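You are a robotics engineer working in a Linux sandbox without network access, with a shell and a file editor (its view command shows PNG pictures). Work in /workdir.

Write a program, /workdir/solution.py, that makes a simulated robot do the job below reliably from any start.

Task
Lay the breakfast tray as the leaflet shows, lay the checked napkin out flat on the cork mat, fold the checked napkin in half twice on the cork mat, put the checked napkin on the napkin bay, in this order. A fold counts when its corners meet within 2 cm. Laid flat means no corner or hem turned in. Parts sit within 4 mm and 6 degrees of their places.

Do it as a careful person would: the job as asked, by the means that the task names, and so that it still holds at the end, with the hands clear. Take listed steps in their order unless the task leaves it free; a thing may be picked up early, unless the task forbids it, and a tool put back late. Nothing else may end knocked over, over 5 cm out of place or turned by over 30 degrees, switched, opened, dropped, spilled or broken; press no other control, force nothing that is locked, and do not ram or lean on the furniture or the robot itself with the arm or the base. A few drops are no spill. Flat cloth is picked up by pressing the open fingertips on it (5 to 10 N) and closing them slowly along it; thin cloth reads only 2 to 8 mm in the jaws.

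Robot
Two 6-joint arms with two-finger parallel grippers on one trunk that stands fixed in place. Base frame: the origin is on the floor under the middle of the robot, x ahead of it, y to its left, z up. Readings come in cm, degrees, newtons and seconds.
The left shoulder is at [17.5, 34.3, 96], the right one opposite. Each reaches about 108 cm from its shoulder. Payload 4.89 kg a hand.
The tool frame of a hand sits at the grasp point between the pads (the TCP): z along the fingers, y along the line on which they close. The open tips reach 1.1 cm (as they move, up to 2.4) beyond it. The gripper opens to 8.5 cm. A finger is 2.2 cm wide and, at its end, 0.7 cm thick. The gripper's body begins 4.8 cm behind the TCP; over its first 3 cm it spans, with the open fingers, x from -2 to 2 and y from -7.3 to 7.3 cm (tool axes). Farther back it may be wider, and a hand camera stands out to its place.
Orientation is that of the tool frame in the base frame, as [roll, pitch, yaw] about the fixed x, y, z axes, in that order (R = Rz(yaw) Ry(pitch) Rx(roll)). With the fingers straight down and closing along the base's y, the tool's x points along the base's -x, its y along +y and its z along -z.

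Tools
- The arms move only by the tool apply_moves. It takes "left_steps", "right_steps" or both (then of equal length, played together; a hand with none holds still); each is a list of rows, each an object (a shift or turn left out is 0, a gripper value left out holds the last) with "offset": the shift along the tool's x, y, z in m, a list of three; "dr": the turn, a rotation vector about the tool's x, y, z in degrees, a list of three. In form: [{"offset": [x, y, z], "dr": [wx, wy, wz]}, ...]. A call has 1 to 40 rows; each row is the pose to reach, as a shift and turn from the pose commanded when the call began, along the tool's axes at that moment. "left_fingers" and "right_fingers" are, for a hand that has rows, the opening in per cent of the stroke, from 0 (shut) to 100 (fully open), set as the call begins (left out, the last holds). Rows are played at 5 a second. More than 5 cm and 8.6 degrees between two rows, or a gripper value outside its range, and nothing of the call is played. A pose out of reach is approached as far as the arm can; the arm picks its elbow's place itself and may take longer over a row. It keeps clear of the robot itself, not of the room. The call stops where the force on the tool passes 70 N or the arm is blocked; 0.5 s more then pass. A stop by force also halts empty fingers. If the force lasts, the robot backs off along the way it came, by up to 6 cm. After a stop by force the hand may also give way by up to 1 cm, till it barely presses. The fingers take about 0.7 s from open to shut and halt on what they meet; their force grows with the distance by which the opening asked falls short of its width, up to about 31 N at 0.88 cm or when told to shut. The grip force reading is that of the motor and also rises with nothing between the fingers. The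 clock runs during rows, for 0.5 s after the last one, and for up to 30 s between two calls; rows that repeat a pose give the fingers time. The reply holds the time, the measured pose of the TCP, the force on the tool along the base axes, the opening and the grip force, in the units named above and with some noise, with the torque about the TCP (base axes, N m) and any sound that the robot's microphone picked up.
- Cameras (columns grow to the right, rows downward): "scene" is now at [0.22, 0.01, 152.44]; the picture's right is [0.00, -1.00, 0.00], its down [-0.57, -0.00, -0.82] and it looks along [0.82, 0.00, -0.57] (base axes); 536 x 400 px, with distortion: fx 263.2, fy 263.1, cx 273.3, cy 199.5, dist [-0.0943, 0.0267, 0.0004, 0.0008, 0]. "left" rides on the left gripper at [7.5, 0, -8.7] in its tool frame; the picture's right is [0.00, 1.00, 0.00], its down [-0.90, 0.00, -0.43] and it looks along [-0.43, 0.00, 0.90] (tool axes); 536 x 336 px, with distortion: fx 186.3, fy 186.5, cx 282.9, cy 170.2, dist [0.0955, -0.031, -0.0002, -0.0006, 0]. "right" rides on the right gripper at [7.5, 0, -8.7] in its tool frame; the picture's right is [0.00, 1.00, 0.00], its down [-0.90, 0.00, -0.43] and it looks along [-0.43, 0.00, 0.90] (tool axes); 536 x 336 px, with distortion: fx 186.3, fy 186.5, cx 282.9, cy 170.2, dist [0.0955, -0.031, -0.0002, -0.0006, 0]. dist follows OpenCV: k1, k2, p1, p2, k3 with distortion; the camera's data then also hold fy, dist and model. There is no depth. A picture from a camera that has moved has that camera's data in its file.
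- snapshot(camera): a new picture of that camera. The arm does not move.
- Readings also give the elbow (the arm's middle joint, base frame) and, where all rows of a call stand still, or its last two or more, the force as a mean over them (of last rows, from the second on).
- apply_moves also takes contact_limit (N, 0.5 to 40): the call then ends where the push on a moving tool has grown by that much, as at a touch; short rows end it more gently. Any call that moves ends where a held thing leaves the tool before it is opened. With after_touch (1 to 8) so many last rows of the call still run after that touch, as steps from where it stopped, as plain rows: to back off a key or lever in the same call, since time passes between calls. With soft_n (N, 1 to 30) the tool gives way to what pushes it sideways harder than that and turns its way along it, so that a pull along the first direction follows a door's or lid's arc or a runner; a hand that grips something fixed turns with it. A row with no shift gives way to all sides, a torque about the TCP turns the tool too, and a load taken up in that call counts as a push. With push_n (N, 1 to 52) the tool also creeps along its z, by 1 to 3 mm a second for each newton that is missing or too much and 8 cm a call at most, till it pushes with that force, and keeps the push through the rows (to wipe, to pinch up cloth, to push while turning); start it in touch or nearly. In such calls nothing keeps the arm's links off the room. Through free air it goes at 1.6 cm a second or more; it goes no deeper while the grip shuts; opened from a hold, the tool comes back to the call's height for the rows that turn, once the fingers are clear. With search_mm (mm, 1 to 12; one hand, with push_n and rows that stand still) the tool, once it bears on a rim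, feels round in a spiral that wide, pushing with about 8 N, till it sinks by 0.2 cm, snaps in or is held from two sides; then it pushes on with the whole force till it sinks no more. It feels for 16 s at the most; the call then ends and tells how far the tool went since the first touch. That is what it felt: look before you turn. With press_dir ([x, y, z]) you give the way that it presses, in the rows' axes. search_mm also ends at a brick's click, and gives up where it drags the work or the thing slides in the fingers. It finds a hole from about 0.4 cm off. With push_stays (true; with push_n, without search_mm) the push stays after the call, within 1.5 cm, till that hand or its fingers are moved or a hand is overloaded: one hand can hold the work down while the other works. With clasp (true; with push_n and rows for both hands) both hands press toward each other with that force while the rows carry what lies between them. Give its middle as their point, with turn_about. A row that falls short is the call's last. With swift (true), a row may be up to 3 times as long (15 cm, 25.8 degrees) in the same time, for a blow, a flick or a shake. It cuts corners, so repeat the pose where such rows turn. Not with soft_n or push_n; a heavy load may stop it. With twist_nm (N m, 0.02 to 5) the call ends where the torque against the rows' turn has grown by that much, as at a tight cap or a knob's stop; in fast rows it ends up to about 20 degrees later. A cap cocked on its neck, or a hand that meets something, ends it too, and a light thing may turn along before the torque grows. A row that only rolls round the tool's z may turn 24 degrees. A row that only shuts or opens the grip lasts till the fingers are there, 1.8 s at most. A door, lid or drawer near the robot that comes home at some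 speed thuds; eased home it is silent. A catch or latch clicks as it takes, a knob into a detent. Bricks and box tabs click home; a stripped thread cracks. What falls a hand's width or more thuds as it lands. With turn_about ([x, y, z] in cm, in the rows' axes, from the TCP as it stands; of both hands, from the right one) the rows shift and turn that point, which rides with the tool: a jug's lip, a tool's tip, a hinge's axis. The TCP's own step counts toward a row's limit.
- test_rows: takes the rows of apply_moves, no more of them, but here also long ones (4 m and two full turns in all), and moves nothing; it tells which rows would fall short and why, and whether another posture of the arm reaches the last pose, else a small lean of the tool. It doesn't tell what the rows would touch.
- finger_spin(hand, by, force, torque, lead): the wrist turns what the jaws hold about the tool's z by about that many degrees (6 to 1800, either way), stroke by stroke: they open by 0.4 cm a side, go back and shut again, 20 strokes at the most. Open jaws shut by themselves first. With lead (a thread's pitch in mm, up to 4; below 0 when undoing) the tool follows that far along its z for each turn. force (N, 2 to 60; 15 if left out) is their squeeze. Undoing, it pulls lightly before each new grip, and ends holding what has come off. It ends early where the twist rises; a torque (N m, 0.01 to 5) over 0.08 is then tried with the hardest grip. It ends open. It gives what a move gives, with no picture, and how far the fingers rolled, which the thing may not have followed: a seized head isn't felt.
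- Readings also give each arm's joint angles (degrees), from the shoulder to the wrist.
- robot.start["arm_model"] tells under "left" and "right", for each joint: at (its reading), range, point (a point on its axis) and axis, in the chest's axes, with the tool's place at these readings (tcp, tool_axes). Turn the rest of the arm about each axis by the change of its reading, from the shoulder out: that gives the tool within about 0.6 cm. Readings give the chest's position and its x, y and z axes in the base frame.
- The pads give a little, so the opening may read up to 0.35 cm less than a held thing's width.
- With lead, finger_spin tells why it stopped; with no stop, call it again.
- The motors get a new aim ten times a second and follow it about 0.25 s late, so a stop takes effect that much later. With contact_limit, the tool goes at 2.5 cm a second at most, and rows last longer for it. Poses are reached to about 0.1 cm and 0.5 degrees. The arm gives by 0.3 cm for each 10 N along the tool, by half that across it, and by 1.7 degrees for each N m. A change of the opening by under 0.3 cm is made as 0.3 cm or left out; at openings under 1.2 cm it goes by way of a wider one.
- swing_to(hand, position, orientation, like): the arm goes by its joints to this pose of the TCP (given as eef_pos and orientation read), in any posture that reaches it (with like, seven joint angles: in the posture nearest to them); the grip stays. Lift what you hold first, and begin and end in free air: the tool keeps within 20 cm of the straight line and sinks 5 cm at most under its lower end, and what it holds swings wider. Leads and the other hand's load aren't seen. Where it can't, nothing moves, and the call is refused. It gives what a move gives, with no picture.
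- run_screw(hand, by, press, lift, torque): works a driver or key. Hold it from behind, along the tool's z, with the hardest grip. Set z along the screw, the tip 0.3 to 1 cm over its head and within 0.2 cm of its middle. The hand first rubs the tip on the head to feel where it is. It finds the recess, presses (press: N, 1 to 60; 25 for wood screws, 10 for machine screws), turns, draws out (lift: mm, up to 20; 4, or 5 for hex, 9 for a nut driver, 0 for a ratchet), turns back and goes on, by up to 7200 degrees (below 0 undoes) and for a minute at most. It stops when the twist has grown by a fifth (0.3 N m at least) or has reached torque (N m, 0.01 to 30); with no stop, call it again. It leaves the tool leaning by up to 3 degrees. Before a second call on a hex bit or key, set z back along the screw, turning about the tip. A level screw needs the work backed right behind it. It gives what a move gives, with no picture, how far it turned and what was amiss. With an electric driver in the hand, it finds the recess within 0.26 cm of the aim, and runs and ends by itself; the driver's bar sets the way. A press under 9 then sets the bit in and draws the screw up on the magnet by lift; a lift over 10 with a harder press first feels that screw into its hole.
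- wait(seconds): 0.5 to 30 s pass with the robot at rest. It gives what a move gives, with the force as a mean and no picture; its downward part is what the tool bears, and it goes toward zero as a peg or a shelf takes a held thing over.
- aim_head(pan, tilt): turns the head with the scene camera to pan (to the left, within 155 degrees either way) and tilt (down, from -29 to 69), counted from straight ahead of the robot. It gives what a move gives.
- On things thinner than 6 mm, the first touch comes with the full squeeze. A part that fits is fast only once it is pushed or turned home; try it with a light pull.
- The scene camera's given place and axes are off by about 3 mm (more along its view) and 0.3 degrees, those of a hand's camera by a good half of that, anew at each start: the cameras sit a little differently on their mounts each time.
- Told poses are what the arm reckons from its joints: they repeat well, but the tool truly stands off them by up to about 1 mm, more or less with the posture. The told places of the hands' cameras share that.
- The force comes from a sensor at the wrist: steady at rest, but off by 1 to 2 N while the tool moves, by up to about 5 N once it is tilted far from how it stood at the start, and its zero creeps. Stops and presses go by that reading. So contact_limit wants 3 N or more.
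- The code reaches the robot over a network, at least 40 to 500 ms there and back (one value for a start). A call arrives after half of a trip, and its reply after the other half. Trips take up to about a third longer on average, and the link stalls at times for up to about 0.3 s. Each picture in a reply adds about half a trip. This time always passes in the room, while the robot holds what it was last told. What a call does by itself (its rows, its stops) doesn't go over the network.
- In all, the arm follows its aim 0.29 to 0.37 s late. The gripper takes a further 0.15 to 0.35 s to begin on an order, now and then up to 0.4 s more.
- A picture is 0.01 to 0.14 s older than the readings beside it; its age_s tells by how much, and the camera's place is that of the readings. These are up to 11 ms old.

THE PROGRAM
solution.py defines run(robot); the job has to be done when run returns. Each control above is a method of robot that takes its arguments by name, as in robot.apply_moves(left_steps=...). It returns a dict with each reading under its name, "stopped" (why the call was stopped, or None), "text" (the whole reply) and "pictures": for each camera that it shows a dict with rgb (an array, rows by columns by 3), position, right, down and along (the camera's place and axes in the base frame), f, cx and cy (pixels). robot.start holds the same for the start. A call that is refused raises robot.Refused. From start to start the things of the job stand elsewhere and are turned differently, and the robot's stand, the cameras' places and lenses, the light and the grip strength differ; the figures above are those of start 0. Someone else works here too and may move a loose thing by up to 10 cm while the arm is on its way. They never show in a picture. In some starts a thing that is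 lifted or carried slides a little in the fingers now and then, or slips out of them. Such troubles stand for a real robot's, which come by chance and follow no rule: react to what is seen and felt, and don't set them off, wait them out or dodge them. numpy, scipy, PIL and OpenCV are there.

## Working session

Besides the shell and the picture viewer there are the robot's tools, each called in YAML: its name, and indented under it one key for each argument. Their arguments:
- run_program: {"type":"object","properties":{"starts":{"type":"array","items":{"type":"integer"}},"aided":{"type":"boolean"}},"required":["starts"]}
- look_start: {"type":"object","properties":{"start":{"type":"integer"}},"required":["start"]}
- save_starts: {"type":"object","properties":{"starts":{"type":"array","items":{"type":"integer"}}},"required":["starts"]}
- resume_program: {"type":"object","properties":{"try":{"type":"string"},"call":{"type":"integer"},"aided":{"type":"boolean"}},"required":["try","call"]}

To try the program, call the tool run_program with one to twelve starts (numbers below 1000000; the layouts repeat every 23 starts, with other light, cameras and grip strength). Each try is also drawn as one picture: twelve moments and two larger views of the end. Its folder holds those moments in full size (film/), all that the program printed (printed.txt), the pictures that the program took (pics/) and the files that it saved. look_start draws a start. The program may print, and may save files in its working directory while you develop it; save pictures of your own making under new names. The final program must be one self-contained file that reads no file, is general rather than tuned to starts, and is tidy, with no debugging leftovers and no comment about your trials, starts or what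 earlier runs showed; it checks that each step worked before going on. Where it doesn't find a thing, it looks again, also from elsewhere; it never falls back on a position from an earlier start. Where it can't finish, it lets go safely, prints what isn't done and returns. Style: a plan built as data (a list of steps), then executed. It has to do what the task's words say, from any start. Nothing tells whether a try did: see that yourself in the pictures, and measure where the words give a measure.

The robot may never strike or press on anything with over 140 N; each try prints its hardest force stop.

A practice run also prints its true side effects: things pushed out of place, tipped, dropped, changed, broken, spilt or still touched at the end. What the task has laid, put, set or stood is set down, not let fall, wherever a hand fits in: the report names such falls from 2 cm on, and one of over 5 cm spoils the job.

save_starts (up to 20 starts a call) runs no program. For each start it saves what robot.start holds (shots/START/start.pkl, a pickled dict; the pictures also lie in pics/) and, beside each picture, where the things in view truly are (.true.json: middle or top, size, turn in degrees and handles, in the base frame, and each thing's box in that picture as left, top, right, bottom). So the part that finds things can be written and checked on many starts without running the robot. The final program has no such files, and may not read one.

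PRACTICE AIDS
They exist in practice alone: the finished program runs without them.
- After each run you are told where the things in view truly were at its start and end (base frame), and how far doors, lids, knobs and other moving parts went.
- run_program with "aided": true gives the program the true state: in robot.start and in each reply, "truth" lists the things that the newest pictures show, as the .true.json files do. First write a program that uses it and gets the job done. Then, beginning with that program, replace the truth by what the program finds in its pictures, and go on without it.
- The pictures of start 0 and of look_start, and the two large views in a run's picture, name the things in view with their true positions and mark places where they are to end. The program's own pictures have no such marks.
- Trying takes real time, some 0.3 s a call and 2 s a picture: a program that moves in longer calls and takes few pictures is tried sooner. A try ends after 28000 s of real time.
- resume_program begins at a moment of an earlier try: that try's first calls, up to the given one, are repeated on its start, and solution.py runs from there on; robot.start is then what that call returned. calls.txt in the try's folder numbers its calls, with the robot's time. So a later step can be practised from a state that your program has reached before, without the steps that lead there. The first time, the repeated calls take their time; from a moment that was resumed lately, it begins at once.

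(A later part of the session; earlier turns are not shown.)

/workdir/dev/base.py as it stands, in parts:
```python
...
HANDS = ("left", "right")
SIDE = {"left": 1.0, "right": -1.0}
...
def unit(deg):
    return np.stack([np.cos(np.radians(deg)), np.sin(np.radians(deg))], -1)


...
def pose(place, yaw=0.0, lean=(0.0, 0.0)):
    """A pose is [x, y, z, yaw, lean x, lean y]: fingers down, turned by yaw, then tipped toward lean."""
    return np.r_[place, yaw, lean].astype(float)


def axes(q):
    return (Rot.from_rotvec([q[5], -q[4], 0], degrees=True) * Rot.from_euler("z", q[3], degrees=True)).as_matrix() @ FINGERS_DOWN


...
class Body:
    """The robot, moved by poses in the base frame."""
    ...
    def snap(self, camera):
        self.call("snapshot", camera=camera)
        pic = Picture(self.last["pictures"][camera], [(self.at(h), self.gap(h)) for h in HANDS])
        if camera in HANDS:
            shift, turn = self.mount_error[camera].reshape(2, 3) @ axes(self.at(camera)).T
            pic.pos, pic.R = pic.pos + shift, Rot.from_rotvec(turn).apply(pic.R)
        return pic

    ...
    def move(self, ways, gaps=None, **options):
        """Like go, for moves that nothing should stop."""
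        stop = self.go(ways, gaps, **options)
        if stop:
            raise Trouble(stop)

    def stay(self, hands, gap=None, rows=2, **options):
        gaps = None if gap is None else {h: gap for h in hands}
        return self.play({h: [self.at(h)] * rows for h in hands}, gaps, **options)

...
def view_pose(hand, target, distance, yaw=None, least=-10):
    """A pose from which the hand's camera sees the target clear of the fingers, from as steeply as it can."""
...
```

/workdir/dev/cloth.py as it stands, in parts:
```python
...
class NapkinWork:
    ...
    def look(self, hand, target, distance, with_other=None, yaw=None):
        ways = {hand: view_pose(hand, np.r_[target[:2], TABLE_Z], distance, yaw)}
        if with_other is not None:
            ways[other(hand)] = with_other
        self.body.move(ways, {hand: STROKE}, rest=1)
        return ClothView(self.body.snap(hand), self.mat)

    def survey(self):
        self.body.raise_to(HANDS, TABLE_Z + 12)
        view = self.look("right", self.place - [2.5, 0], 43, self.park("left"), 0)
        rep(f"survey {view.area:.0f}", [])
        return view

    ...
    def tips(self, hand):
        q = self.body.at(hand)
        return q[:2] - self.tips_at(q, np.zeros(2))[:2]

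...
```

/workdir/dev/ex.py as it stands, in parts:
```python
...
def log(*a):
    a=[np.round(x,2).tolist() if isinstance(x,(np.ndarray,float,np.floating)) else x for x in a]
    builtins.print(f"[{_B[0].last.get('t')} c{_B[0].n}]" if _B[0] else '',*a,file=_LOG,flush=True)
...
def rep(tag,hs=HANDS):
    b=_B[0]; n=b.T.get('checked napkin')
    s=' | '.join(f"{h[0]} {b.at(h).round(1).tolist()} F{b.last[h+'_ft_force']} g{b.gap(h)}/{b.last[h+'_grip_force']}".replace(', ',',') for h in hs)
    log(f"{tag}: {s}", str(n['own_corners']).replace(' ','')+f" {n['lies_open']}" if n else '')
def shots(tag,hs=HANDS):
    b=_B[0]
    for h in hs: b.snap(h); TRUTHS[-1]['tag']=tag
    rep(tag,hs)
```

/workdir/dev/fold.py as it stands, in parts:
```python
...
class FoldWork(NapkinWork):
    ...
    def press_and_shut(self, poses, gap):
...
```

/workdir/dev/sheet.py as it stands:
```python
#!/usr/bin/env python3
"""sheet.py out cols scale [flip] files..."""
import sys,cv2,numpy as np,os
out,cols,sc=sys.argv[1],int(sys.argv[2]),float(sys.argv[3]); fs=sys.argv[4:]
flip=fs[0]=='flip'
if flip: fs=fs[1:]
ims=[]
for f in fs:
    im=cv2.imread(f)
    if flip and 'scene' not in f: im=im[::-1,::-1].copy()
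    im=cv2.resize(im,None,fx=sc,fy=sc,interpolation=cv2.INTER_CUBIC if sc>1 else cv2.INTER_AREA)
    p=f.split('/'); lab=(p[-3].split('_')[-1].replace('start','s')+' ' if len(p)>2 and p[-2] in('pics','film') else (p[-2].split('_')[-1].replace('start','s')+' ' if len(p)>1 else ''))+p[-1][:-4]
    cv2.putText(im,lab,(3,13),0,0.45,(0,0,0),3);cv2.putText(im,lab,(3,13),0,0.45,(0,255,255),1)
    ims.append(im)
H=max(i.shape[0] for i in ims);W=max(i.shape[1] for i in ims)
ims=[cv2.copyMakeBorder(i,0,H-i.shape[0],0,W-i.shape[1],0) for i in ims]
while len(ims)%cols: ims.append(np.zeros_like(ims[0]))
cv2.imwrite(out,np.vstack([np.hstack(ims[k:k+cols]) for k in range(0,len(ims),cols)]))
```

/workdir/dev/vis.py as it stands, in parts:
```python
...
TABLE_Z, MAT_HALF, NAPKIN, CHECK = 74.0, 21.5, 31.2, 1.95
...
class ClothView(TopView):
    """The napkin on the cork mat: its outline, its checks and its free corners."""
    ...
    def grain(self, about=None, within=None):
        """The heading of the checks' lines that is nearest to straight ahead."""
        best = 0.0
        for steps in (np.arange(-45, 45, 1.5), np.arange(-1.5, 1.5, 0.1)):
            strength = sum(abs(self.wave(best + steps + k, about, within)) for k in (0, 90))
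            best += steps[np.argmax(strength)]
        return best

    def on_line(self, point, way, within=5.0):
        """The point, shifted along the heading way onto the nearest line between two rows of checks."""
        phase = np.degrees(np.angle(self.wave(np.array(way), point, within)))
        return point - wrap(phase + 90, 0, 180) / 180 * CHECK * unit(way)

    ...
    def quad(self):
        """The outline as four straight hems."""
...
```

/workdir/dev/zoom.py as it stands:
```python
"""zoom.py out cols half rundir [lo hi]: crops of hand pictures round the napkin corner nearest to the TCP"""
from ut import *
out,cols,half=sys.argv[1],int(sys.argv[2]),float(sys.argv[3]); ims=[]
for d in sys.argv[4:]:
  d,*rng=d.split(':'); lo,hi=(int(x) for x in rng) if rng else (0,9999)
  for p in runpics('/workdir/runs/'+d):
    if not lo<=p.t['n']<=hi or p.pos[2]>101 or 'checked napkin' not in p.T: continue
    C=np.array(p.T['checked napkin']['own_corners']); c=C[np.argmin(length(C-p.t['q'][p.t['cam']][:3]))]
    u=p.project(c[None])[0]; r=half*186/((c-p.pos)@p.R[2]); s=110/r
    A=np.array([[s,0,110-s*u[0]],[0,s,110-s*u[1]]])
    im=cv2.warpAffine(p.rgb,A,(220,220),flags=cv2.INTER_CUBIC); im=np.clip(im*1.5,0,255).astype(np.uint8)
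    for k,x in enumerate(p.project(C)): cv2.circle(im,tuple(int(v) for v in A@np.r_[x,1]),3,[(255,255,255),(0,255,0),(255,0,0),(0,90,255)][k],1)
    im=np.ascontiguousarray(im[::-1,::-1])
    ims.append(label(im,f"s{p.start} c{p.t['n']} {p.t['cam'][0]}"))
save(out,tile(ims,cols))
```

```bash
cd /workdir/runs; cat 025_start4/log.txt | cut -c1-420; cd ../dev; python3 zoom.py ../tmp/z.png 6 5 025_start4
```

```text
[35.8 c3] survey 966:  [[64.7,2.0,74.1],[64.8,-29.3,74.3],[95.4,-29.3,74.1],[95.3,0.0,74.5]] 0.97
[35.8 c3] left [94.24, -0.96, 76.88, -75.0, 7.76, -28.98] [64.36, 1.86, 77.28, -105.0, 35.0, 0.0]
[35.8 c3] right [94.6, -28.5, 76.65, 45.0, 0.0, 0.0] [64.63, -28.67, 77.12, 135.0, 24.75, 24.75]
[39.5 c6] hover: l [94.2,-1.0,84.0,-75.2,7.8,-29.1] F[0.1,0.8,0.5] g2.97/0.1 | r [94.6,-28.4,83.6,44.8,-0.0,-0.1] F[0.4,-0.3,0.0] g2.97/0.0 [[64.7,2.0,74.1],[64.8,-29.3,74.3],[95.4,-29.3,74.1],[95.3,0.0,74.5]] 0.97
[43.4 c8] pushed: l [94.4,-1.2,76.7,-75.1,7.9,-29.2] F[-0.5,1.7,5.6] g2.97/0.6 | r [94.6,-28.5,76.4,45.3,-0.1,0.4] F[-0.4,-0.5,7.0] g3.0/0.7 [[64.7,2.0,74.1],[64.8,-29.3,74.3],[95.4,-29.4,74.1],[95.3,0.0,74.5]] 0.97
[46.1 c9] shut: l [94.4,-1.4,76.8,-75.3,8.0,-29.4] F[-1.1,0.7,7.4] g0.17/44.3 | r [94.6,-28.4,76.5,45.3,-0.0,0.4] F[-0.8,-0.2,7.4] g0.17/45.1 [[66.4,1.6,74.1],[66.1,-29.5,74.3],[94.7,-28.4,74.6],[94.3,-0.9,74.9]] 0.95
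[46.1 c11] shut: l [94.4,-1.4,76.8,-75.3,8.0,-29.4] F[-1.1,0.7,7.4] g0.17/44.3 | r [94.6,-28.4,76.5,45.3,-0.0,0.4] F[-0.8,-0.2,7.4] g0.17/45.1 [[66.4,1.6,74.1],[66.1,-29.5,74.3],[94.7,-28.4,74.6],[94.3,-0.9,74.9]] 0.95
[50.1 c14] apex: l [79.0,-0.9,87.2,-89.8,21.0,-13.9] F[0.4,0.0,0.5] g0.17/44.5 | r [79.5,-27.5,87.4,89.9,12.6,12.2] F[1.0,-0.2,0.2] g0.17/44.6 [[65.0,1.7,74.1],[66.9,-29.4,74.3],[79.9,-27.1,85.6],[79.6,0.1,85.7]] 0.53
[53.9 c17] down: l [64.2,1.2,77.4,-105.1,35.2,-1.0] F[0.3,-19.8,1.6] g0.17/44.9 | r [64.6,-28.0,77.1,135.3,24.5,26.0] F[2.1,19.3,0.4] g0.17/45.2 [[62.3,2.3,74.1],[67.8,-28.4,74.3],[65.3,-27.3,75.5],[65.3,2.5,76.4]] 0.48
[57.9 c20] open: l [64.1,0.8,77.5,-105.3,35.3,-1.7] F[0.8,0.6,0.3] g1.95/0.0 | r [64.4,-27.6,77.1,135.8,24.4,27.0] F[1.7,-1.7,-0.1] g1.95/0.0 [[62.0,2.0,74.1],[67.9,-28.4,74.3],[63.8,-27.1,76.1],[66.6,1.8,75.9]] 0.51
[60.3 c21]    SHORT {'left': ([61.2, 0.9, 81.5, -105.3, 35.3, -1.7], [61.6, 1.8, 81.3, -104.8, 35.3, -0.0]), 'right': ([62.4, -29.8, 81.1, 135.8, 24.4, 27.0], [62.6, -30.8, 81.2, 135.1, 24.5, 24.7])} ["left joints allow a turn about the tool's z of: [90.0, -250.0]", "right joints allow a turn about the tool's z of: [320.0, -30.0]"]
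```

View /workdir/tmp/z.png

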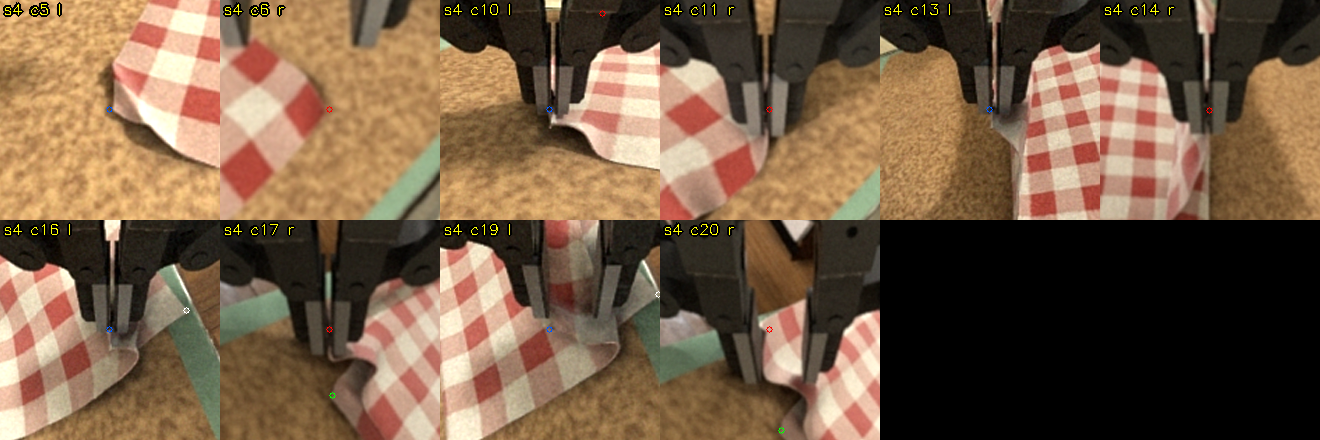

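```bash
cd /workdir/dev; ls ../runs/025_start4/film ../runs/025_start4/pics | head -60 | tr '\n' ' '; python3 sheet.py ../tmp/s.png 3 0.9 flip $(ls ../runs/025_start4/pics/*.png | tail -6)
```

```text
../runs/025_start4/film: 00_34s.png 01_34s.png 02_34s.png 03_40s.png 04_40s.png 05_46s.png 06_46s.png 07_54s.png 08_54s.png 09_60s.png 10_60s.png 11_60s.png  ../runs/025_start4/pics: 023_right.json 023_right.png 024_scene.json 024_scene.png 026_right.json 026_right.png 029_left.json 029_left.png 030_right.json 030_right.png 035_left.json 035_left.png 036_right.json 036_right.png 038_left.json 038_left.png 039_right.json 039_right.png 042_left.json 042_left.png 043_right.json 043_right.png 045_left.json 045_left.png 046_right.json 046_right.png 
```

View /workdir/tmp/s.png

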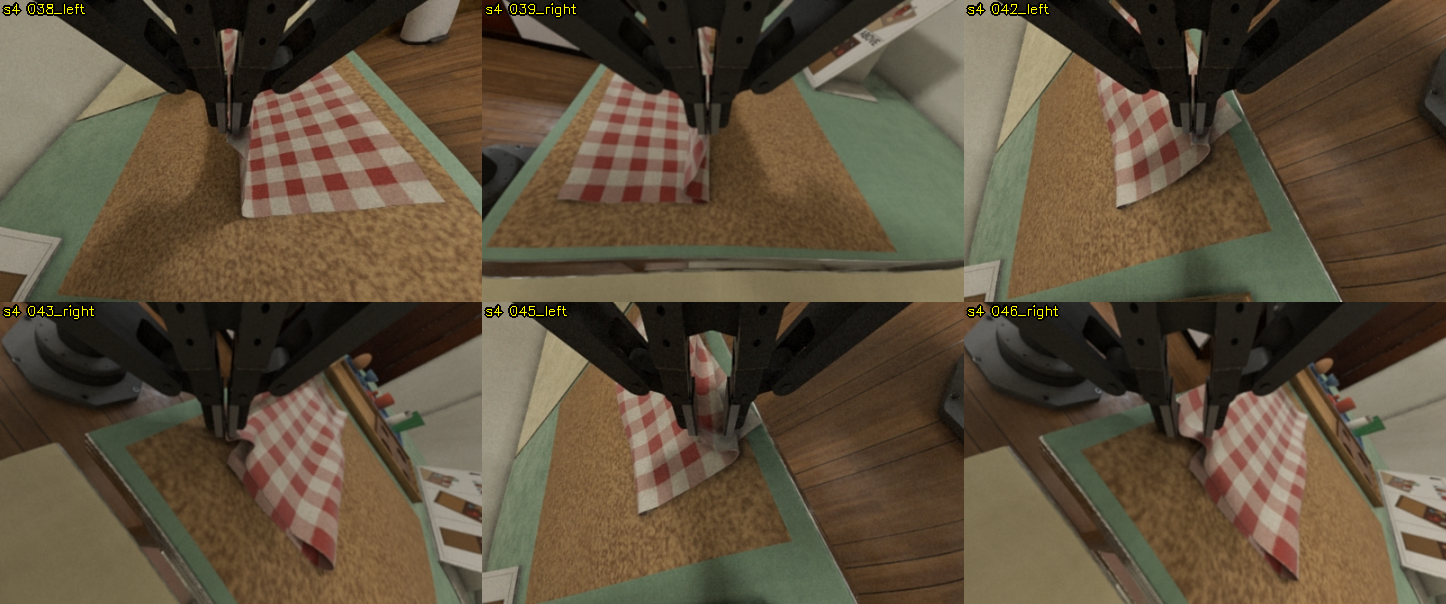

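View /workdir/runs/025_start4/film.png

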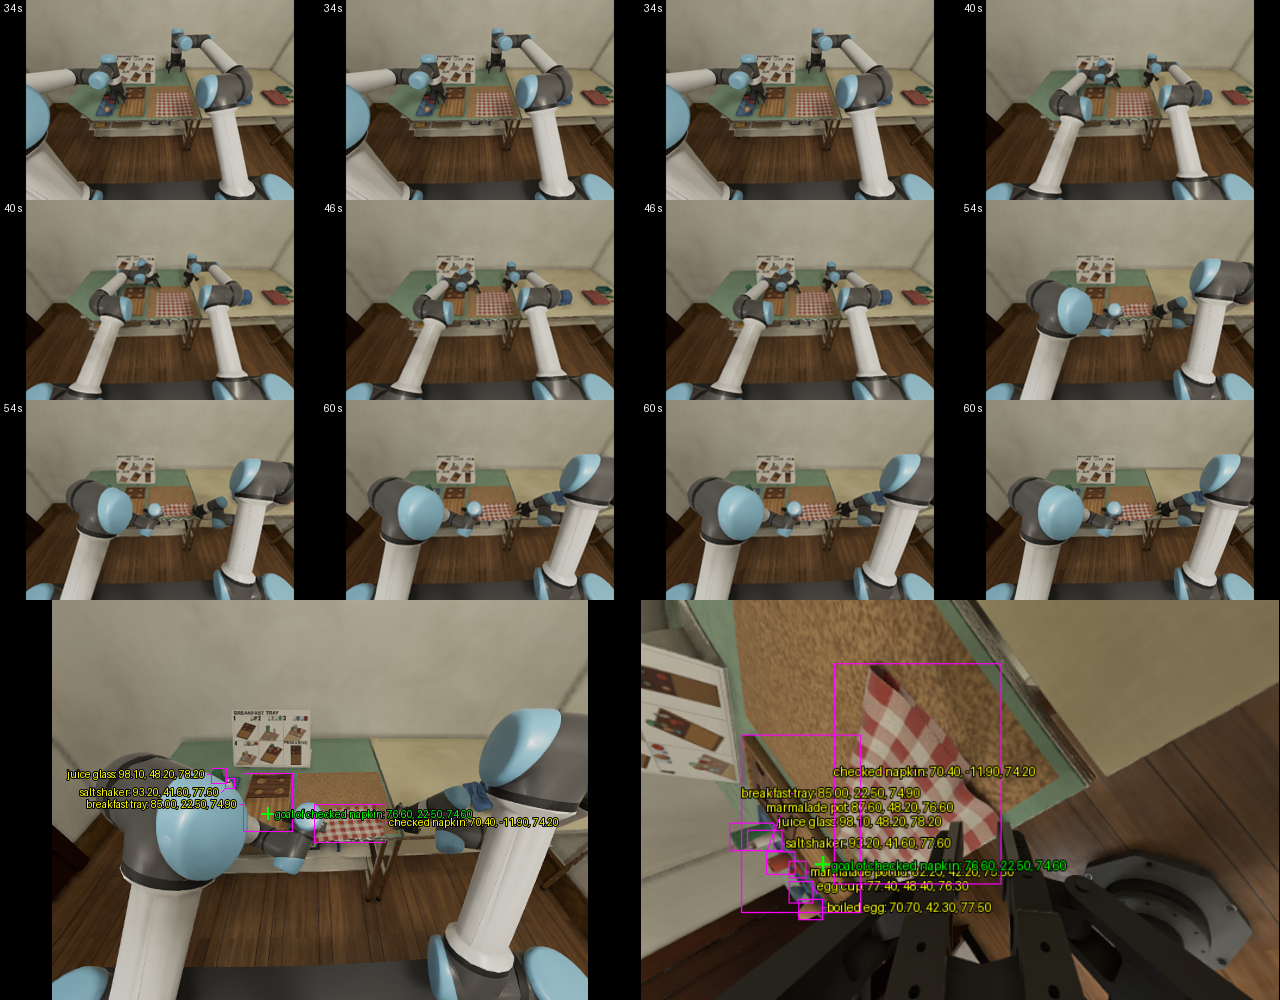

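```bash
cd /workdir/runs; for d in 013_start7 014_start7 015_start4 016_start4 017_start4 018_start4; do echo == $d; sed -E 's/ F\[[^]]*\]//g' $d/log.txt | cut -c1-250 | grep -E "line|strip|pushed|shut|hung|laid|clear|survey" | head -22; done | head -90
```

```text
== 013_start7
[288.2 c5] pushed: l [95.6,-6.2,76.5,-47.0,20.4,-22.1] g3.37/0.4 | r [94.7,-33.2,76.4,43.4,0.0,0.1] g3.4/0.8 [[96.6,-5.2,75.3],[95.6,-34.1,74.4],[65.3,-35.0,74.3],[66.3,-4.0,75.3]] 0.99
[310.5 c27] clear: l [69.5,-7.0,80.4,-137.0,-0.5,0.4] g4.52/0.2 | r [68.1,-34.4,80.4,132.9,0.0,0.0] g4.52/0.1 [[68.4,-5.5,76.0],[67.9,-33.4,74.9],[66.6,-35.8,74.3],[66.9,-5.3,75.2]] 0.5
[318.1 c30] survey 483:  [[68.4,-5.5,76.0],[67.9,-33.4,74.9],[66.6,-35.8,74.3],[66.9,-5.3,75.2]] 0.5
== 014_start7
[289.6 c5] pushed: l [81.2,-7.3,76.1,-91.7,-0.0,-0.1] g5.08/0.8 | r [80.4,-33.3,76.2,88.1,0.1,0.1] g5.0/0.5 [[96.1,-5.0,75.5],[95.6,-34.1,74.4],[65.3,-35.0,74.3],[66.3,-4.0,75.3]] 0.99
[298.5 c12] hung: l [69.9,-6.1,93.6,-90.2,0.2,0.2] g0.2/35.8 | r [69.9,-32.0,93.6,89.9,0.1,0.2] g0.85/35.9 [[72.8,-2.8,79.2],[70.9,-32.0,77.6],[70.0,-33.9,78.3],[69.8,-2.7,78.6]] 0.1
[302.6 c15] laid: l [84.0,-6.2,77.5,-89.8,0.0,-4.0] g0.2/35.7 | r [84.0,-32.0,77.5,89.9,-0.0,-0.3] g0.85/35.5 [[72.5,-1.8,74.1],[71.9,-32.0,74.1],[71.1,-33.7,74.1],[71.9,-3.2,75.2]] 0.47
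[307.2 c21] clear: l [84.0,-6.1,85.5,-89.8,0.1,-3.9] g4.0/0.1 | r [84.0,-32.1,85.5,89.9,0.1,-0.3] g4.03/0.2 [[72.5,-1.8,74.1],[71.9,-32.0,74.1],[71.0,-33.6,74.1],[71.9,-3.2,75.2]] 0.49
[312.5 c24] survey 485:  [[72.5,-1.8,74.1],[71.9,-32.0,74.1],[71.0,-33.6,74.1],[71.9,-3.2,75.2]] 0.49
[319.0 c28] pushed: r [79.2,-17.6,76.2,-0.1,0.2,0.1] g5.04/1.3 [[72.5,-1.8,74.1],[71.9,-32.0,74.1],[71.1,-33.6,74.1],[71.9,-3.2,75.2]] 0.49
[326.1 c35] hung: l [66.3,-11.0,107.0,-27.2,26.6,-13.7] g4.0/0.1 | r [79.2,-26.9,93.7,-0.2,-0.1,-0.1] g0.92/34.2 [[79.0,-17.5,74.1],[75.7,-29.6,74.6],[74.4,-29.6,75.8],[74.5,-23.9,78.5]] 0.15
== 015_start4
[35.8 c3] survey 967:  [[64.7,2.0,74.1],[64.8,-29.3,74.3],[95.4,-29.3,74.1],[95.3,0.0,74.5]] 0.97
[40.2 c5] line [79.97, -0.79] [80.25, -0.79]
[40.2 c6] line [79.51, -27.38] [80.17, -27.4]
[44.2 c8] pushed: l [80.3,-0.9,76.2,-91.3,0.1,-0.2] g5.25/0.5 | r [80.2,-27.4,76.2,88.9,-0.1,0.1] g5.25/0.8 [[64.7,2.0,74.1],[64.8,-29.3,74.3],[95.4,-29.3,74.1],[95.3,0.0,74.5]] 0.97
[55.3 c15] hung: l [69.9,-0.7,93.7,-90.1,0.2,-0.1] g0.2/8.9 | r [70.0,-27.3,93.6,90.2,0.0,-0.1] g0.23/44.8 [[70.0,2.3,78.4],[70.2,-28.6,78.2],[71.1,-29.5,78.6],[70.9,0.2,77.5]] 0.08
[59.5 c18] laid: l [84.0,-0.7,77.4,-89.6,-0.1,-0.0] g0.2/9.1 | r [84.0,-27.2,77.5,90.2,0.1,-0.1] g0.23/44.9 [[71.2,2.2,75.2],[71.5,-29.1,74.3],[71.9,-29.9,74.1],[71.1,-0.4,74.4]] 0.44
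[64.0 c22] clear: l [84.0,-0.7,85.4,-89.6,0.0,-0.1] g3.99/0.0 | r [84.0,-27.3,85.5,89.7,0.1,-0.1] g4.03/0.0 [[71.1,2.3,75.2],[71.6,-29.0,74.3],[72.0,-29.8,74.1],[71.1,-0.3,74.4]] 0.48
[69.1 c25] survey 467:  [[71.1,2.3,75.2],[71.6,-29.0,74.3],[72.0,-29.8,74.1],[71.1,-0.3,74.4]] 0.48
[72.7 c27] line [77.95, -13.43] [77.95, -13.45]
[83.6 c32] shut: l [65.3,8.3,109.4,-60.0,20.1,-34.5] g3.99/0.0 | r [78.0,-13.4,76.6,0.3,0.5,0.1] g0.26/5.6 [[71.3,-1.7,75.0],[71.6,-24.9,74.3],[72.0,-26.2,74.1],[71.2,-4.0,74.4]] 0.36
[88.2 c38] hung: l [65.3,8.3,109.4,-60.0,20.1,-34.5] g3.99/0.0 | r [78.0,-22.0,92.7,-0.2,-0.3,-0.3] g0.26/4.6 [[71.9,-19.2,78.3],[71.7,-22.6,78.5],[71.9,-22.2,77.1],[71.8,-20.3,79.4]] 0.07
[93.9 c42] laid: l [65.3,18.3,109.4,-60.0,20.2,-34.7] g3.99/0.0 | r [78.0,-8.0,77.6,-0.2,0.1,0.2] g0.26/4.6 [[70.5,-17.5,74.1],[71.5,-19.6,75.5],[71.6,-20.8,74.5],[71.6,-18.0,74.4]] 0.22
[98.4 c46] clear: l [65.3,18.3,109.4,-60.0,20.2,-34.7] g3.99/0.0 | r [78.0,-8.0,85.7,-0.2,0.1,0.2] g5.05/0.0 [[70.5,-17.5,74.1],[71.4,-19.7,75.4],[71.6,-20.8,74.4],[71.6,-18.0,74.3]] 0.26
== 016_start4
[35.8 c3] survey 966:  [[64.7,2.0,74.1],[64.8,-29.3,74.3],[95.4,-29.3,74.1],[95.3,0.0,74.5]] 0.97
[41.4 c6] line [79.98, -0.81] [80.25, -0.81]
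[41.4 c7] line [79.52, -27.41] [80.14, -27.42]
[45.6 c9] pushed: l [80.3,-0.9,76.2,-91.0,0.1,0.1] g5.25/1.7 | r [80.2,-27.4,76.1,89.0,0.0,0.2] g5.28/1.7 [[64.7,2.0,74.1],[64.8,-29.3,74.3],[95.4,-29.3,74.1],[95.3,0.0,74.5]] 0.97
[49.6 c12] shut: l [80.3,-1.0,76.6,-90.9,0.2,-0.1] g0.2/44.3 | r [80.2,-27.4,76.6,88.9,0.1,-0.0] g0.2/45.0 [[67.4,2.2,74.1],[67.3,-29.2,74.3],[92.7,-29.9,74.1],[92.1,0.4,74.7]] 0.81
[54.1 c15] hung: l [65.6,-10.5,93.3,-45.2,-0.3,-0.1] g0.2/44.7 | r [84.4,-29.5,93.2,135.0,-0.2,0.1] g0.2/44.9 [[62.9,-9.2,78.0],[85.5,-30.4,78.0],[86.1,-30.5,78.5],[66.0,-9.0,78.7]] 0.1
[58.1 c18] laid: l [75.5,-0.6,77.5,-44.7,0.1,-0.1] g0.2/44.3 | r [94.3,-19.4,77.5,134.9,0.1,0.1] g0.2/44.8 [[64.6,-7.4,75.7],[86.2,-29.7,74.3],[87.1,-29.2,74.3],[66.0,-7.7,75.1]] 0.44
== 017_start4
[35.8 c3] survey 966:  [[64.7,2.0,74.1],[64.8,-29.3,74.3],[95.4,-29.3,74.1],[95.3,0.0,74.5]] 0.97
[41.7 c6] line [79.98, -0.81] [80.25, -0.81]
[41.7 c7] line [79.52, -27.41] [80.14, -27.42]
[45.9 c9] pushed: l [80.3,-0.9,76.2,-91.0,0.1,-0.2] g5.25/1.5 | r [80.2,-27.4,76.2,88.8,0.3,-0.1] g5.25/0.9 [[64.7,2.0,74.1],[64.8,-29.3,74.3],[95.4,-29.3,74.1],[95.3,0.0,74.5]] 0.97
[52.5 c12] shut: l [80.3,-0.9,76.6,-91.0,0.6,-0.1] g0.2/45.2 | r [80.2,-27.4,76.5,88.8,0.5,-0.1] g0.23/7.6 [[67.3,2.2,74.1],[67.4,-29.2,74.3],[93.0,-29.8,74.1],[92.6,0.5,74.7]] 0.81
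[56.9 c15] hung: l [64.2,-10.6,93.3,-45.0,-0.8,-0.2] g0.2/44.6 | r [82.9,-29.5,93.3,135.0,-0.4,0.1] g0.23/8.1 [[61.7,-9.1,77.9],[83.8,-30.8,78.0],[84.2,-30.5,78.0],[63.4,-9.0,78.5]] 0.1
[60.9 c18] laid: l [74.1,-0.7,77.6,-45.1,0.2,0.2] g0.2/44.6 | r [92.8,-19.4,77.5,135.0,0.1,0.1] g0.23/8.1 [[63.4,-7.7,76.0],[85.0,-29.8,74.2],[85.8,-29.1,74.2],[64.5,-7.5,74.6]] 0.44
[65.6 c20] clear: l [73.5,-0.1,90.6,-44.6,0.1,-0.3] g3.99/0.0 | r [93.4,-20.0,90.6,135.1,3.8,1.0] g4.03/0.0 [[63.2,-7.8,75.9],[85.0,-29.7,74.2],[85.8,-29.0,74.2],[64.3,-7.6,74.5]] 0.46
[70.5 c22] survey 456:  [[63.2,-7.8,75.9],[85.0,-29.7,74.2],[85.8,-29.0,74.2],[64.3,-7.6,74.5]] 0.46
[70.5 c22] strip -45.3 [78.86, -13.86]
[77.1 c25] line [82.84, -9.92] [82.82, -9.9]
[77.1 c26] line [74.88, -17.8] [74.92, -17.84]
[81.2 c28] pushed: l [82.2,-10.0,76.4,-135.2,-3.4,-13.9] g7.1/1.9 | r [75.4,-17.4,76.0,44.4,10.1,9.8] g7.1/2.2 [[63.4,-7.9,76.0],[85.0,-29.7,74.2],[85.8,-29.0,74.2],[64.4,-7.6,74.6]] 0.47
[87.9 c31] shut: l [82.3,-10.1,76.9,-135.2,-3.1,-14.2] g0.49/7.7 | r [75.3,-17.5,76.8,44.3,10.2,9.9] g0.33/7.7 [[66.0,-11.4,75.5],[82.8,-27.9,74.2],[83.7,-27.4,74.2],[67.0,-10.0,74.6]] 0.37
[92.3 c34] hung: l [69.0,-8.8,93.4,-90.2,-0.3,-13.8] g0.4/4.5 | r [69.0,-19.2,93.4,89.9,-0.2,14.0] g0.33/7.1 [[67.5,-20.0,78.4],[69.8,-21.2,78.0],[68.8,-18.9,76.5],[68.4,-17.7,78.4]] 0.07
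[96.3 c37] laid: l [83.0,-8.8,77.7,-89.9,0.1,-14.2] g0.4/4.4 | r [83.0,-19.1,77.7,90.0,0.0,14.0] g0.33/7.2 [[71.0,-20.4,74.6],[79.7,-17.5,74.0],[70.1,-18.7,74.1],[71.6,-17.8,74.7]] 0.2
[101.1 c39] clear: l [83.0,-0.5,90.8,-89.8,-0.1,-13.9] g3.99/0.1 | r [83.1,-27.5,90.9,90.1,0.1,14.0] g3.99/0.0 [[70.6,-20.8,74.6],[79.7,-17.4,74.1],[69.9,-18.9,74.1],[71.2,-18.1,74.4]] 0.24
[104.8 c41] survey 244:  [[70.6,-20.8,74.6],[79.7,-17.4,74.1],[69.9,-18.9,74.1],[71.2,-18.1,74.4]] 0.24
== 018_start4
[35.9 c3] survey 966:  [[64.7,2.0,74.1],[64.8,-29.3,74.3],[95.4,-29.3,74.1],[95.3,0.0,74.5]] 0.97
[42.3 c7] pushed: l [67.9,-0.5,76.4,-91.1,0.1,-0.2] g4.19/1.7 | r [67.3,-27.2,76.3,88.7,0.1,0.1] g4.29/1.6 [[64.7,2.0,74.1],[64.8,-29.3,74.0],[95.4,-29.3,74.1],[95.3,0.0,74.5]] 0.97
[49.5 c10] shut: l [67.9,-0.5,76.6,-91.1,0.4,-0.4] g0.79/39.8 | r [67.4,-27.2,76.5,88.7,0.0,0.2] g0.2/9.4 [[66.5,2.0,74.1],[65.8,-29.2,74.1],[94.1,-29.3,74.1],[93.9,0.4,74.7]] 0.91
[53.7 c13] hung: l [94.5,1.4,104.6,-90.0,39.7,0.6] g0.79/40.2 | r [94.4,-25.5,104.6,90.0,39.9,0.1] g0.2/9.4 [[96.0,3.9,101.4],[96.0,-27.5,101.2],[98.7,-26.7,75.9],[95.9,2.9,77.1]] 0.12
[59.3 c16] laid: l [66.5,1.4,76.8,-90.1,0.2,-0.6] g0.79/40.6 | r [66.5,-25.6,76.9,90.1,0.0,0.0] g0.2/9.0 [[65.2,3.9,74.2],[64.9,-27.3,74.1],[89.0,-26.2,74.1],[87.2,3.5,74.7]] 0.75
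[66.1 c23] clear: l [66.5,1.4,82.1,-90.1,0.2,-0.5] g5.05/0.0 | r [66.6,-25.6,82.1,90.1,0.2,-0.1] g5.02/0.0 [[62.9,3.5,74.3],[64.8,-27.5,74.1],[89.5,-24.4,74.1],[85.3,5.1,74.6]] 0.75
[71.3 c26] survey 740:  [[62.9,3.5,74.3],[64.8,-27.5,74.1],[89.5,-24.4,74.1],[85.3,5.1,74.6]] 0.75
```

```bash
cd /workdir/dev; ls ../runs/015_start4/pics/*.png ../runs/017_start4/pics/*.png ../runs/024_start4/pics/*.png | sed 's/.*runs.//' | tr '\n' ' '; python3 sheet.py ../tmp/s.png 4 0.72 flip $(ls ../runs/015_start4/pics/*.png | tail -14) $(ls ../runs/017_start4/pics/*.png | tail -2)
```

```text
015_start4/pics/022_right.png 015_start4/pics/023_scene.png 015_start4/pics/025_right.png 015_start4/pics/028_left.png 015_start4/pics/029_right.png 015_start4/pics/035_left.png 015_start4/pics/036_right.png 015_start4/pics/038_left.png 015_start4/pics/039_right.png 015_start4/pics/042_left.png 015_start4/pics/043_right.png 015_start4/pics/046_left.png 015_start4/pics/047_right.png 015_start4/pics/051_right.png 015_start4/pics/054_right.png 015_start4/pics/059_left.png 015_start4/pics/060_right.png 015_start4/pics/062_left.png 015_start4/pics/063_right.png 015_start4/pics/065_left.png 015_start4/pics/066_right.png 015_start4/pics/071_left.png 015_start4/pics/072_right.png 015_start4/pics/075_left.png 015_start4/pics/076_right.png 017_start4/pics/023_right.png 017_start4/pics/024_scene.png 017_start4/pics/026_right.png 017_start4/pics/030_left.png 017_start4/pics/031_right.png 017_start4/pics/037_left.png 017_start4/pics/038_right.png 017_start4/pics/040_left.png 017_start4/pics/041_right.png 017_start4/pics/044_left.png 017_start4/pics/045_right.png 017_start4/pics/050_right.png 017_start4/pics/054_left.png 017_start4/pics/055_right.png 017_start4/pics/061_left.png 017_start4/pics/062_right.png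 017_start4/pics/064_left.png 017_start4/pics/065_right.png 017_start4/pics/068_left.png 017_start4/pics/069_right.png 017_start4/pics/074_right.png 017_start4/pics/076_right.png 024_start4/pics/023_right.png 024_start4/pics/024_scene.png 024_start4/pics/026_right.png 024_start4/pics/030_left.png 024_start4/pics/031_right.png 024_start4/pics/038_left.png 024_start4/pics/039_right.png 024_start4/pics/042_left.png 024_start4/pics/043_right.png 024_start4/pics/045_left.png 024_start4/pics/046_right.png 
```

View /workdir/tmp/s.png

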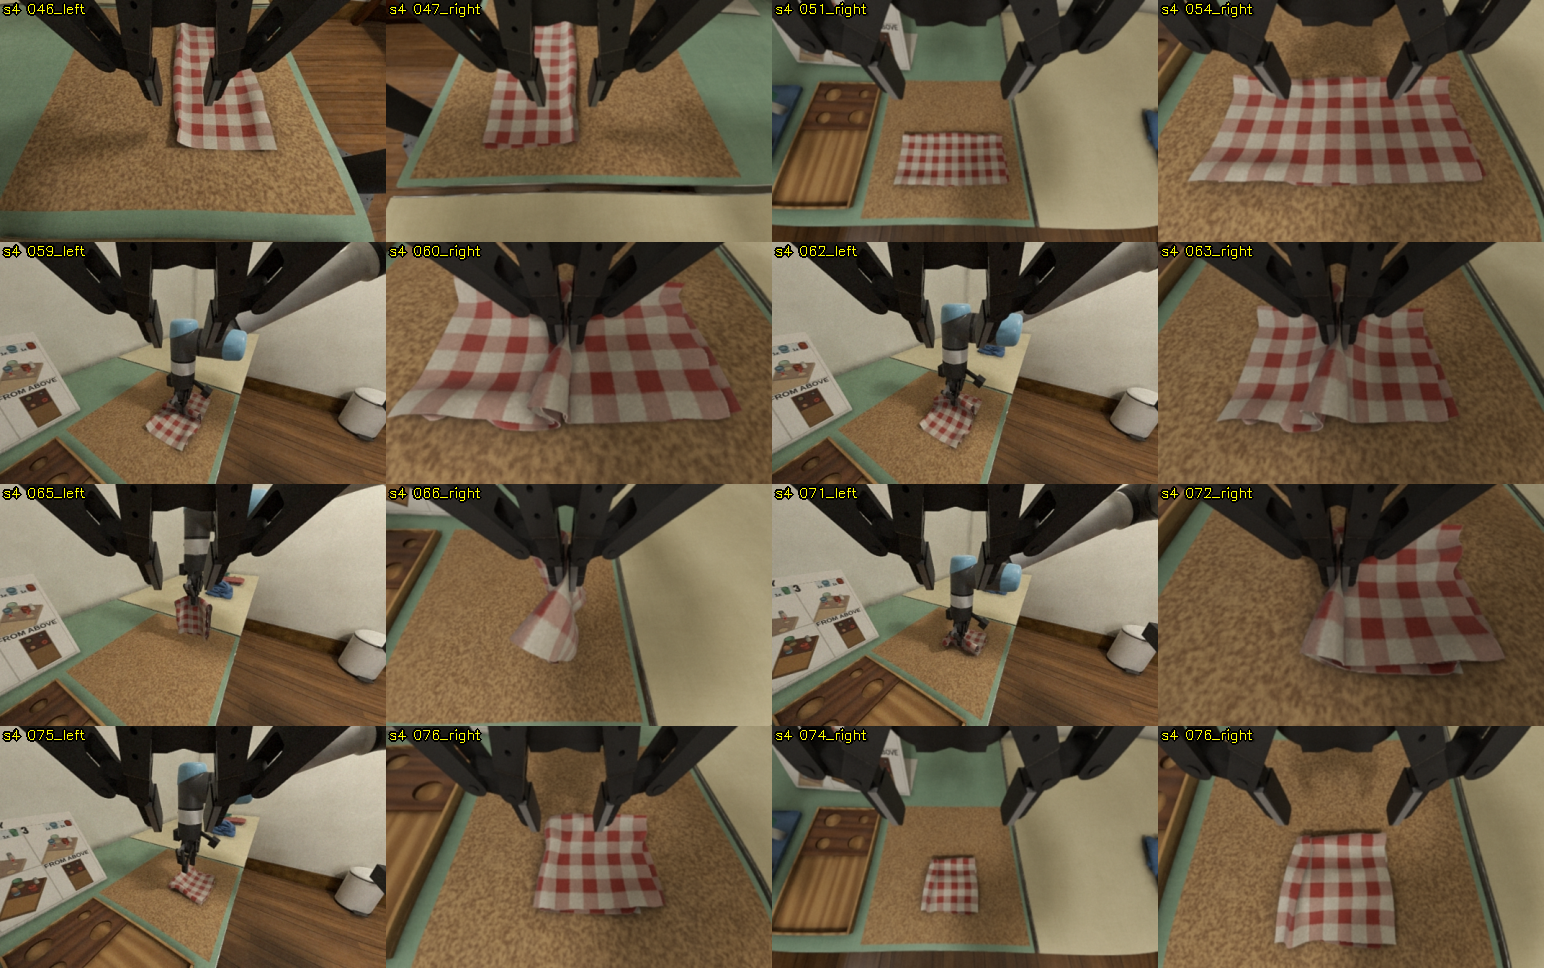

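```bash
cd /workdir/dev; cat > e18.py <<'E'

def run(robot):
    b = Body(robot)
    b.snap('scene')
    M=np.array(b.T['napkin bay']['top'])[:2]+[8.4,-34.5]
    w=FoldWork(b,M)
    def at(spot,z,yaw,lean=(0,0)): 
        q=pose(np.zeros(3),yaw,lean); return np.r_[np.r_[spot,TABLE_Z+z+0.25]-2.4*axes(q)[:,2],q[3:]]
    def along(ps): return {h:[p[h] for p in ps] for h in HANDS}
    try:
        v=w.survey()
        g=v.grain(); mid=v.on_line(v.on_line(v.middle,g,12),g+90,12)
        pair=lambda c,g,z,lean=0: {h:at(c+SIDE[h]*13.3*unit(g+90),z,g-90*SIDE[h],lean*unit(g)) for h in HANDS}
        b.move(pair(mid,g,12),{h:8.5 for h in HANDS}); b.move(pair(mid,g,6),rest=1)
        qs=pair(mid,g,0)
        for h in HANDS:
            spot=qs[h][:2].copy(); s=ClothView(b.snap(h),M,spot,12,0.07).on_line(spot,g,4); log('line',spot,s); qs[h][:2]=s
        w.press_and_shut(qs,5.2)
        end=M+[-17.5,0]
        b.move(along([pair(mid,g,3),pair(mid,g,10),pair(end+[19,0],0,17)]),{h:0 for h in HANDS},step=3,rest=2); shots('hung')
        b.move(along([pair(end+[s,0],0,z,l) for s,z,l in [(18,13,0),(14,9,10),(9,4,25),(5,2,35),(0,1.0,35)]]),step=2,rest=1); shots('laid')
        b.stay(HANDS,1.6,rows=4)
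        b.move(along([pair(end+[s,0],0,z,35) for s,z in [(-3.5,1.3),(-5,6)]]),step=1); shots('clear')
        w.place=M+[-12,0]
        v=w.survey()
        q=v.quad(); log('strip',q.tips,q.sides)
        g=v.grain(); hem=(q.tips[0]+q.tips[3])/2
        spot=v.on_line(hem-4.0*unit(g),g+90,12)
        b.move({'right':view_pose('right',np.r_[spot+[0,-3],76],30,60),'left':at(spot,12,g)},{'left':8.5})
        b.move({'left':at(spot,6,g)},rest=1)
        s=ClothView(b.snap('left'),M,spot,12,0.07).on_line(spot,g+90,4); log('line',spot,s)
        w.press_and_shut({'left':at(s,0,g)},5.2); shots('shut')
        end=np.array([s[0],M[1]+14])
        b.move({'left':[at(s,3,g),at(s,10,g),at(end-[0,20],17,0)]},{'left':0},step=3,rest=2); shots('hung')
        b.move({'left':[at(end-[0,d],z,0) for d,z in [(19,13),(15,9),(10,4),(6,2),(0,0.8)]]},step=2,rest=1); shots('laid')
        b.stay(['left'],3,rows=4)
        b.move({'left':at(end,9,0)},rest=1); shots('clear')
        b.move({'left':at(end,0.8,0)},step=2); b.stay(['left'],0,rows=5); shots('regrip')
        e2=np.array([M[0]-8.4+3.8,M[1]+34.5+5.2])
        b.move({'left':[at(end,4,0),at(end+[0,4],7,0),at(e2-[0,8],7,0),at(e2-[0,4],4,0),at(e2,1.6,0)]},step=2,rest=1); shots('bay')
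        b.stay(['left'],3,rows=4)
        b.move({'left':at(e2,9,0)},rest=1); w.look('left',M+[-8.4,34.5],25,yaw=0); rep('end')
    except Exception: print(traceback.format_exc()[-300:])
E
./mk.sh base.py vis.py see.py ex.py cloth.py fold.py e18.py
```

```text
(no output)
```

resume_program:
  try: "009_start4"
  call: 16
  aided: true

```text
start 4: the program ran to its end; ended at 73 s after 24 calls; force stops 0; side effects: none; picture: runs/026_start4/film.png
truly, at the start (base frame, cm): juice glass middle [98.1, 48.2, 78.2], turned 1.0 degrees; salt shaker middle [93.2, 41.6, 77.6], turned 1.0 degrees; marmalade pot middle [87.6, 48.2, 76.6], turned 1.0 degrees; egg cup middle [77.4, 48.4, 76.3], turned 1.0 degrees; marmalade pot lid middle [82.2, 42.2, 75.8], turned 1.0 degrees; boiled egg middle [70.7, 42.3, 77.5], turned 1.0 degrees; checked napkin middle [82.1, -15.5, 75.8], its own corners [[75.9, -15.2, 74.1], [84.4, -24.1, 74.2], [94.5, -18.2, 74.1], [78.9, -3.4, 74.1]], 26% lying open; cork mat top [85.0, -12.0, 74.0], turned -90.0 degrees; napkin bay top [76.6, 22.5, 74.6], turned -90.0 degrees
truly, at the end (base frame, cm): checked napkin middle [72.8, -11.7, 74.3], its own corners [[79.5, 4.5, 74.1], [79.9, -26.7, 74.1], [80.2, -27.1, 74.1], [79.8, 2.2, 74.6]], 48% lying open; cork mat top [85.0, -12.0, 74.0], turned -90.0 degrees; napkin bay top [76.6, 22.5, 74.6], turned -90.0 degrees; breakfast tray middle [85.0, 22.5, 74.9], turned -90.0 degrees
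e({'right':view_pose('right',np.r_[spot+[0,-3],76],30,60),'left':at(spot,12,g)},{'left':8.5})
    ~~~~~~^^^^^^^^^^^^^^^^^^^^^^^^^^^^^^^^^^^^^^^^^^^^^^^^^^^^^^^^^^^^^^^^^^^^^^^^^^^^^^^^^^^^^^^^^^^^
  File "solution.py", line 252, in move
    raise Trouble(stop)
<run_path>.Trouble: the arm fell short
```

```bash
cd /workdir/runs; sed -E 's/ F\[[^]]*\]//g' 026_start4/log.txt | cut -c1-320; cd ../dev; python3 sheet.py ../tmp/s.png 4 0.72 flip $(ls ../runs/026_start4/pics/*.png | tail -20)
```

```text
[35.8 c3] survey 966:  [[64.7,2.0,74.1],[64.8,-29.3,74.3],[95.4,-29.3,74.1],[95.3,0.0,74.5]] 0.97
[41.6 c6] line [79.98, -0.81] [80.25, -0.82]
[41.6 c7] line [79.52, -27.41] [80.13, -27.42]
[45.8 c9] pushed: l [80.3,-0.8,76.2,-91.4,0.1,-0.0] g5.28/1.8 | r [80.2,-27.4,76.2,89.1,0.2,0.1] g5.25/0.6 [[64.7,2.0,74.1],[64.8,-29.3,74.3],[95.4,-29.3,74.1],[95.3,0.0,74.5]] 0.97
[50.5 c10] shut: l [80.2,-0.9,76.6,-91.3,0.5,0.1] g0.2/44.2 | r [80.2,-27.4,76.5,88.9,0.3,-0.1] g0.23/44.8 [[67.4,2.3,74.1],[67.3,-29.2,74.3],[92.8,-29.7,74.1],[91.9,0.6,74.7]] 0.81
[53.4 c13] hung: l [86.2,1.3,92.9,-90.0,-0.1,-0.4] g0.2/44.6 | r [86.4,-25.3,93.2,89.9,-0.2,0.0] g0.23/44.7 [[85.3,4.0,77.6],[85.9,-26.9,77.9],[86.2,-27.3,78.2],[86.7,1.2,78.0]] 0.09
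[58.0 c16] laid: l [66.1,1.3,77.3,-90.1,34.7,-0.1] g0.2/44.9 | r [66.2,-25.4,77.2,90.4,35.0,0.5] g0.23/44.9 [[79.4,4.5,74.1],[79.9,-26.7,74.1],[80.2,-27.1,74.1],[79.7,2.1,74.8]] 0.46
[63.4 c20] clear: l [61.1,1.3,82.2,-89.8,34.8,0.5] g1.58/0.0 | r [61.1,-25.3,82.2,90.1,35.0,-0.3] g1.65/0.2 [[79.5,4.5,74.1],[79.9,-26.7,74.1],[80.2,-27.1,74.1],[79.8,2.2,74.6]] 0.48
[69.0 c23] survey 471:  [[79.5,4.5,74.1],[79.9,-26.7,74.1],[80.2,-27.1,74.1],[79.8,2.2,74.6]] 0.48
[69.0 c23] strip [[80.55, 4.35], [64.6, 4.26], [65.73, -27.11], [79.8, -27.31]] [31.67, 15.96, 31.39, 14.07]
[72.4 c24]    SHORT {'right': ([79.2, -9.4, 96.1, 60.0, -5.0, -8.7], [79.2, -10.6, 98.6, 47.9, -6.8, -5.8]), 'left': ([76.2, -11.8, 88.6, -0.8, 0.0, 0.0], [71.9, -3.3, 90.6, -0.0, 1.9, -2.4])} ['left hand out of reach, approached as far as the arm can: row 8 (row 8: the arm would meet the other arm; short by 1.3 cm and
```

View /workdir/tmp/s.png

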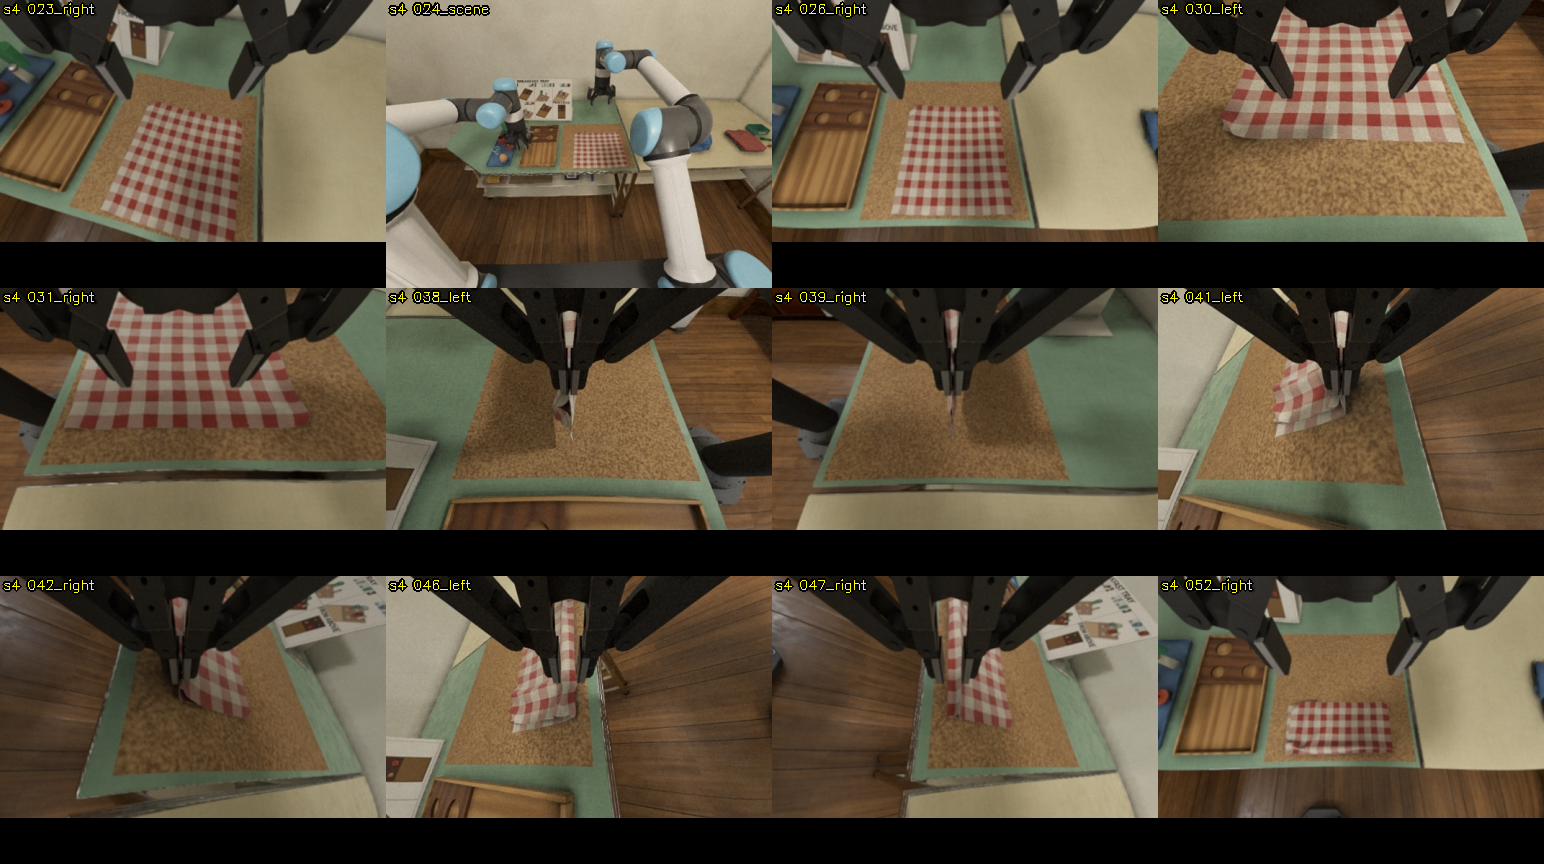

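```bash
cd /workdir/dev; tail -6 ../runs/026_start4/calls.txt; python3 - <<'E'
s=open('e18.py').read()
a=s.index("        v=w.survey()\n        g=v.grain(); mid"); z=s.index("        w.place=M+[-12,0]")
s=s[:a]+s[z:]
s=s.replace("view_pose('right',np.r_[spot+[0,-3],76],30,60)","view_pose('right',np.r_[spot+[0,-8],76],34,75,30)")
open('e19.py','w').write(s)
E
./mk.sh base.py vis.py see.py ex.py cloth.py fold.py e19.py
```

```text
35 63.5 s snapshot
36 63.8 s snapshot
37 65.0 s apply_moves
38 69.0 s apply_moves
39 69.2 s snapshot
40 72.4 s apply_moves
```

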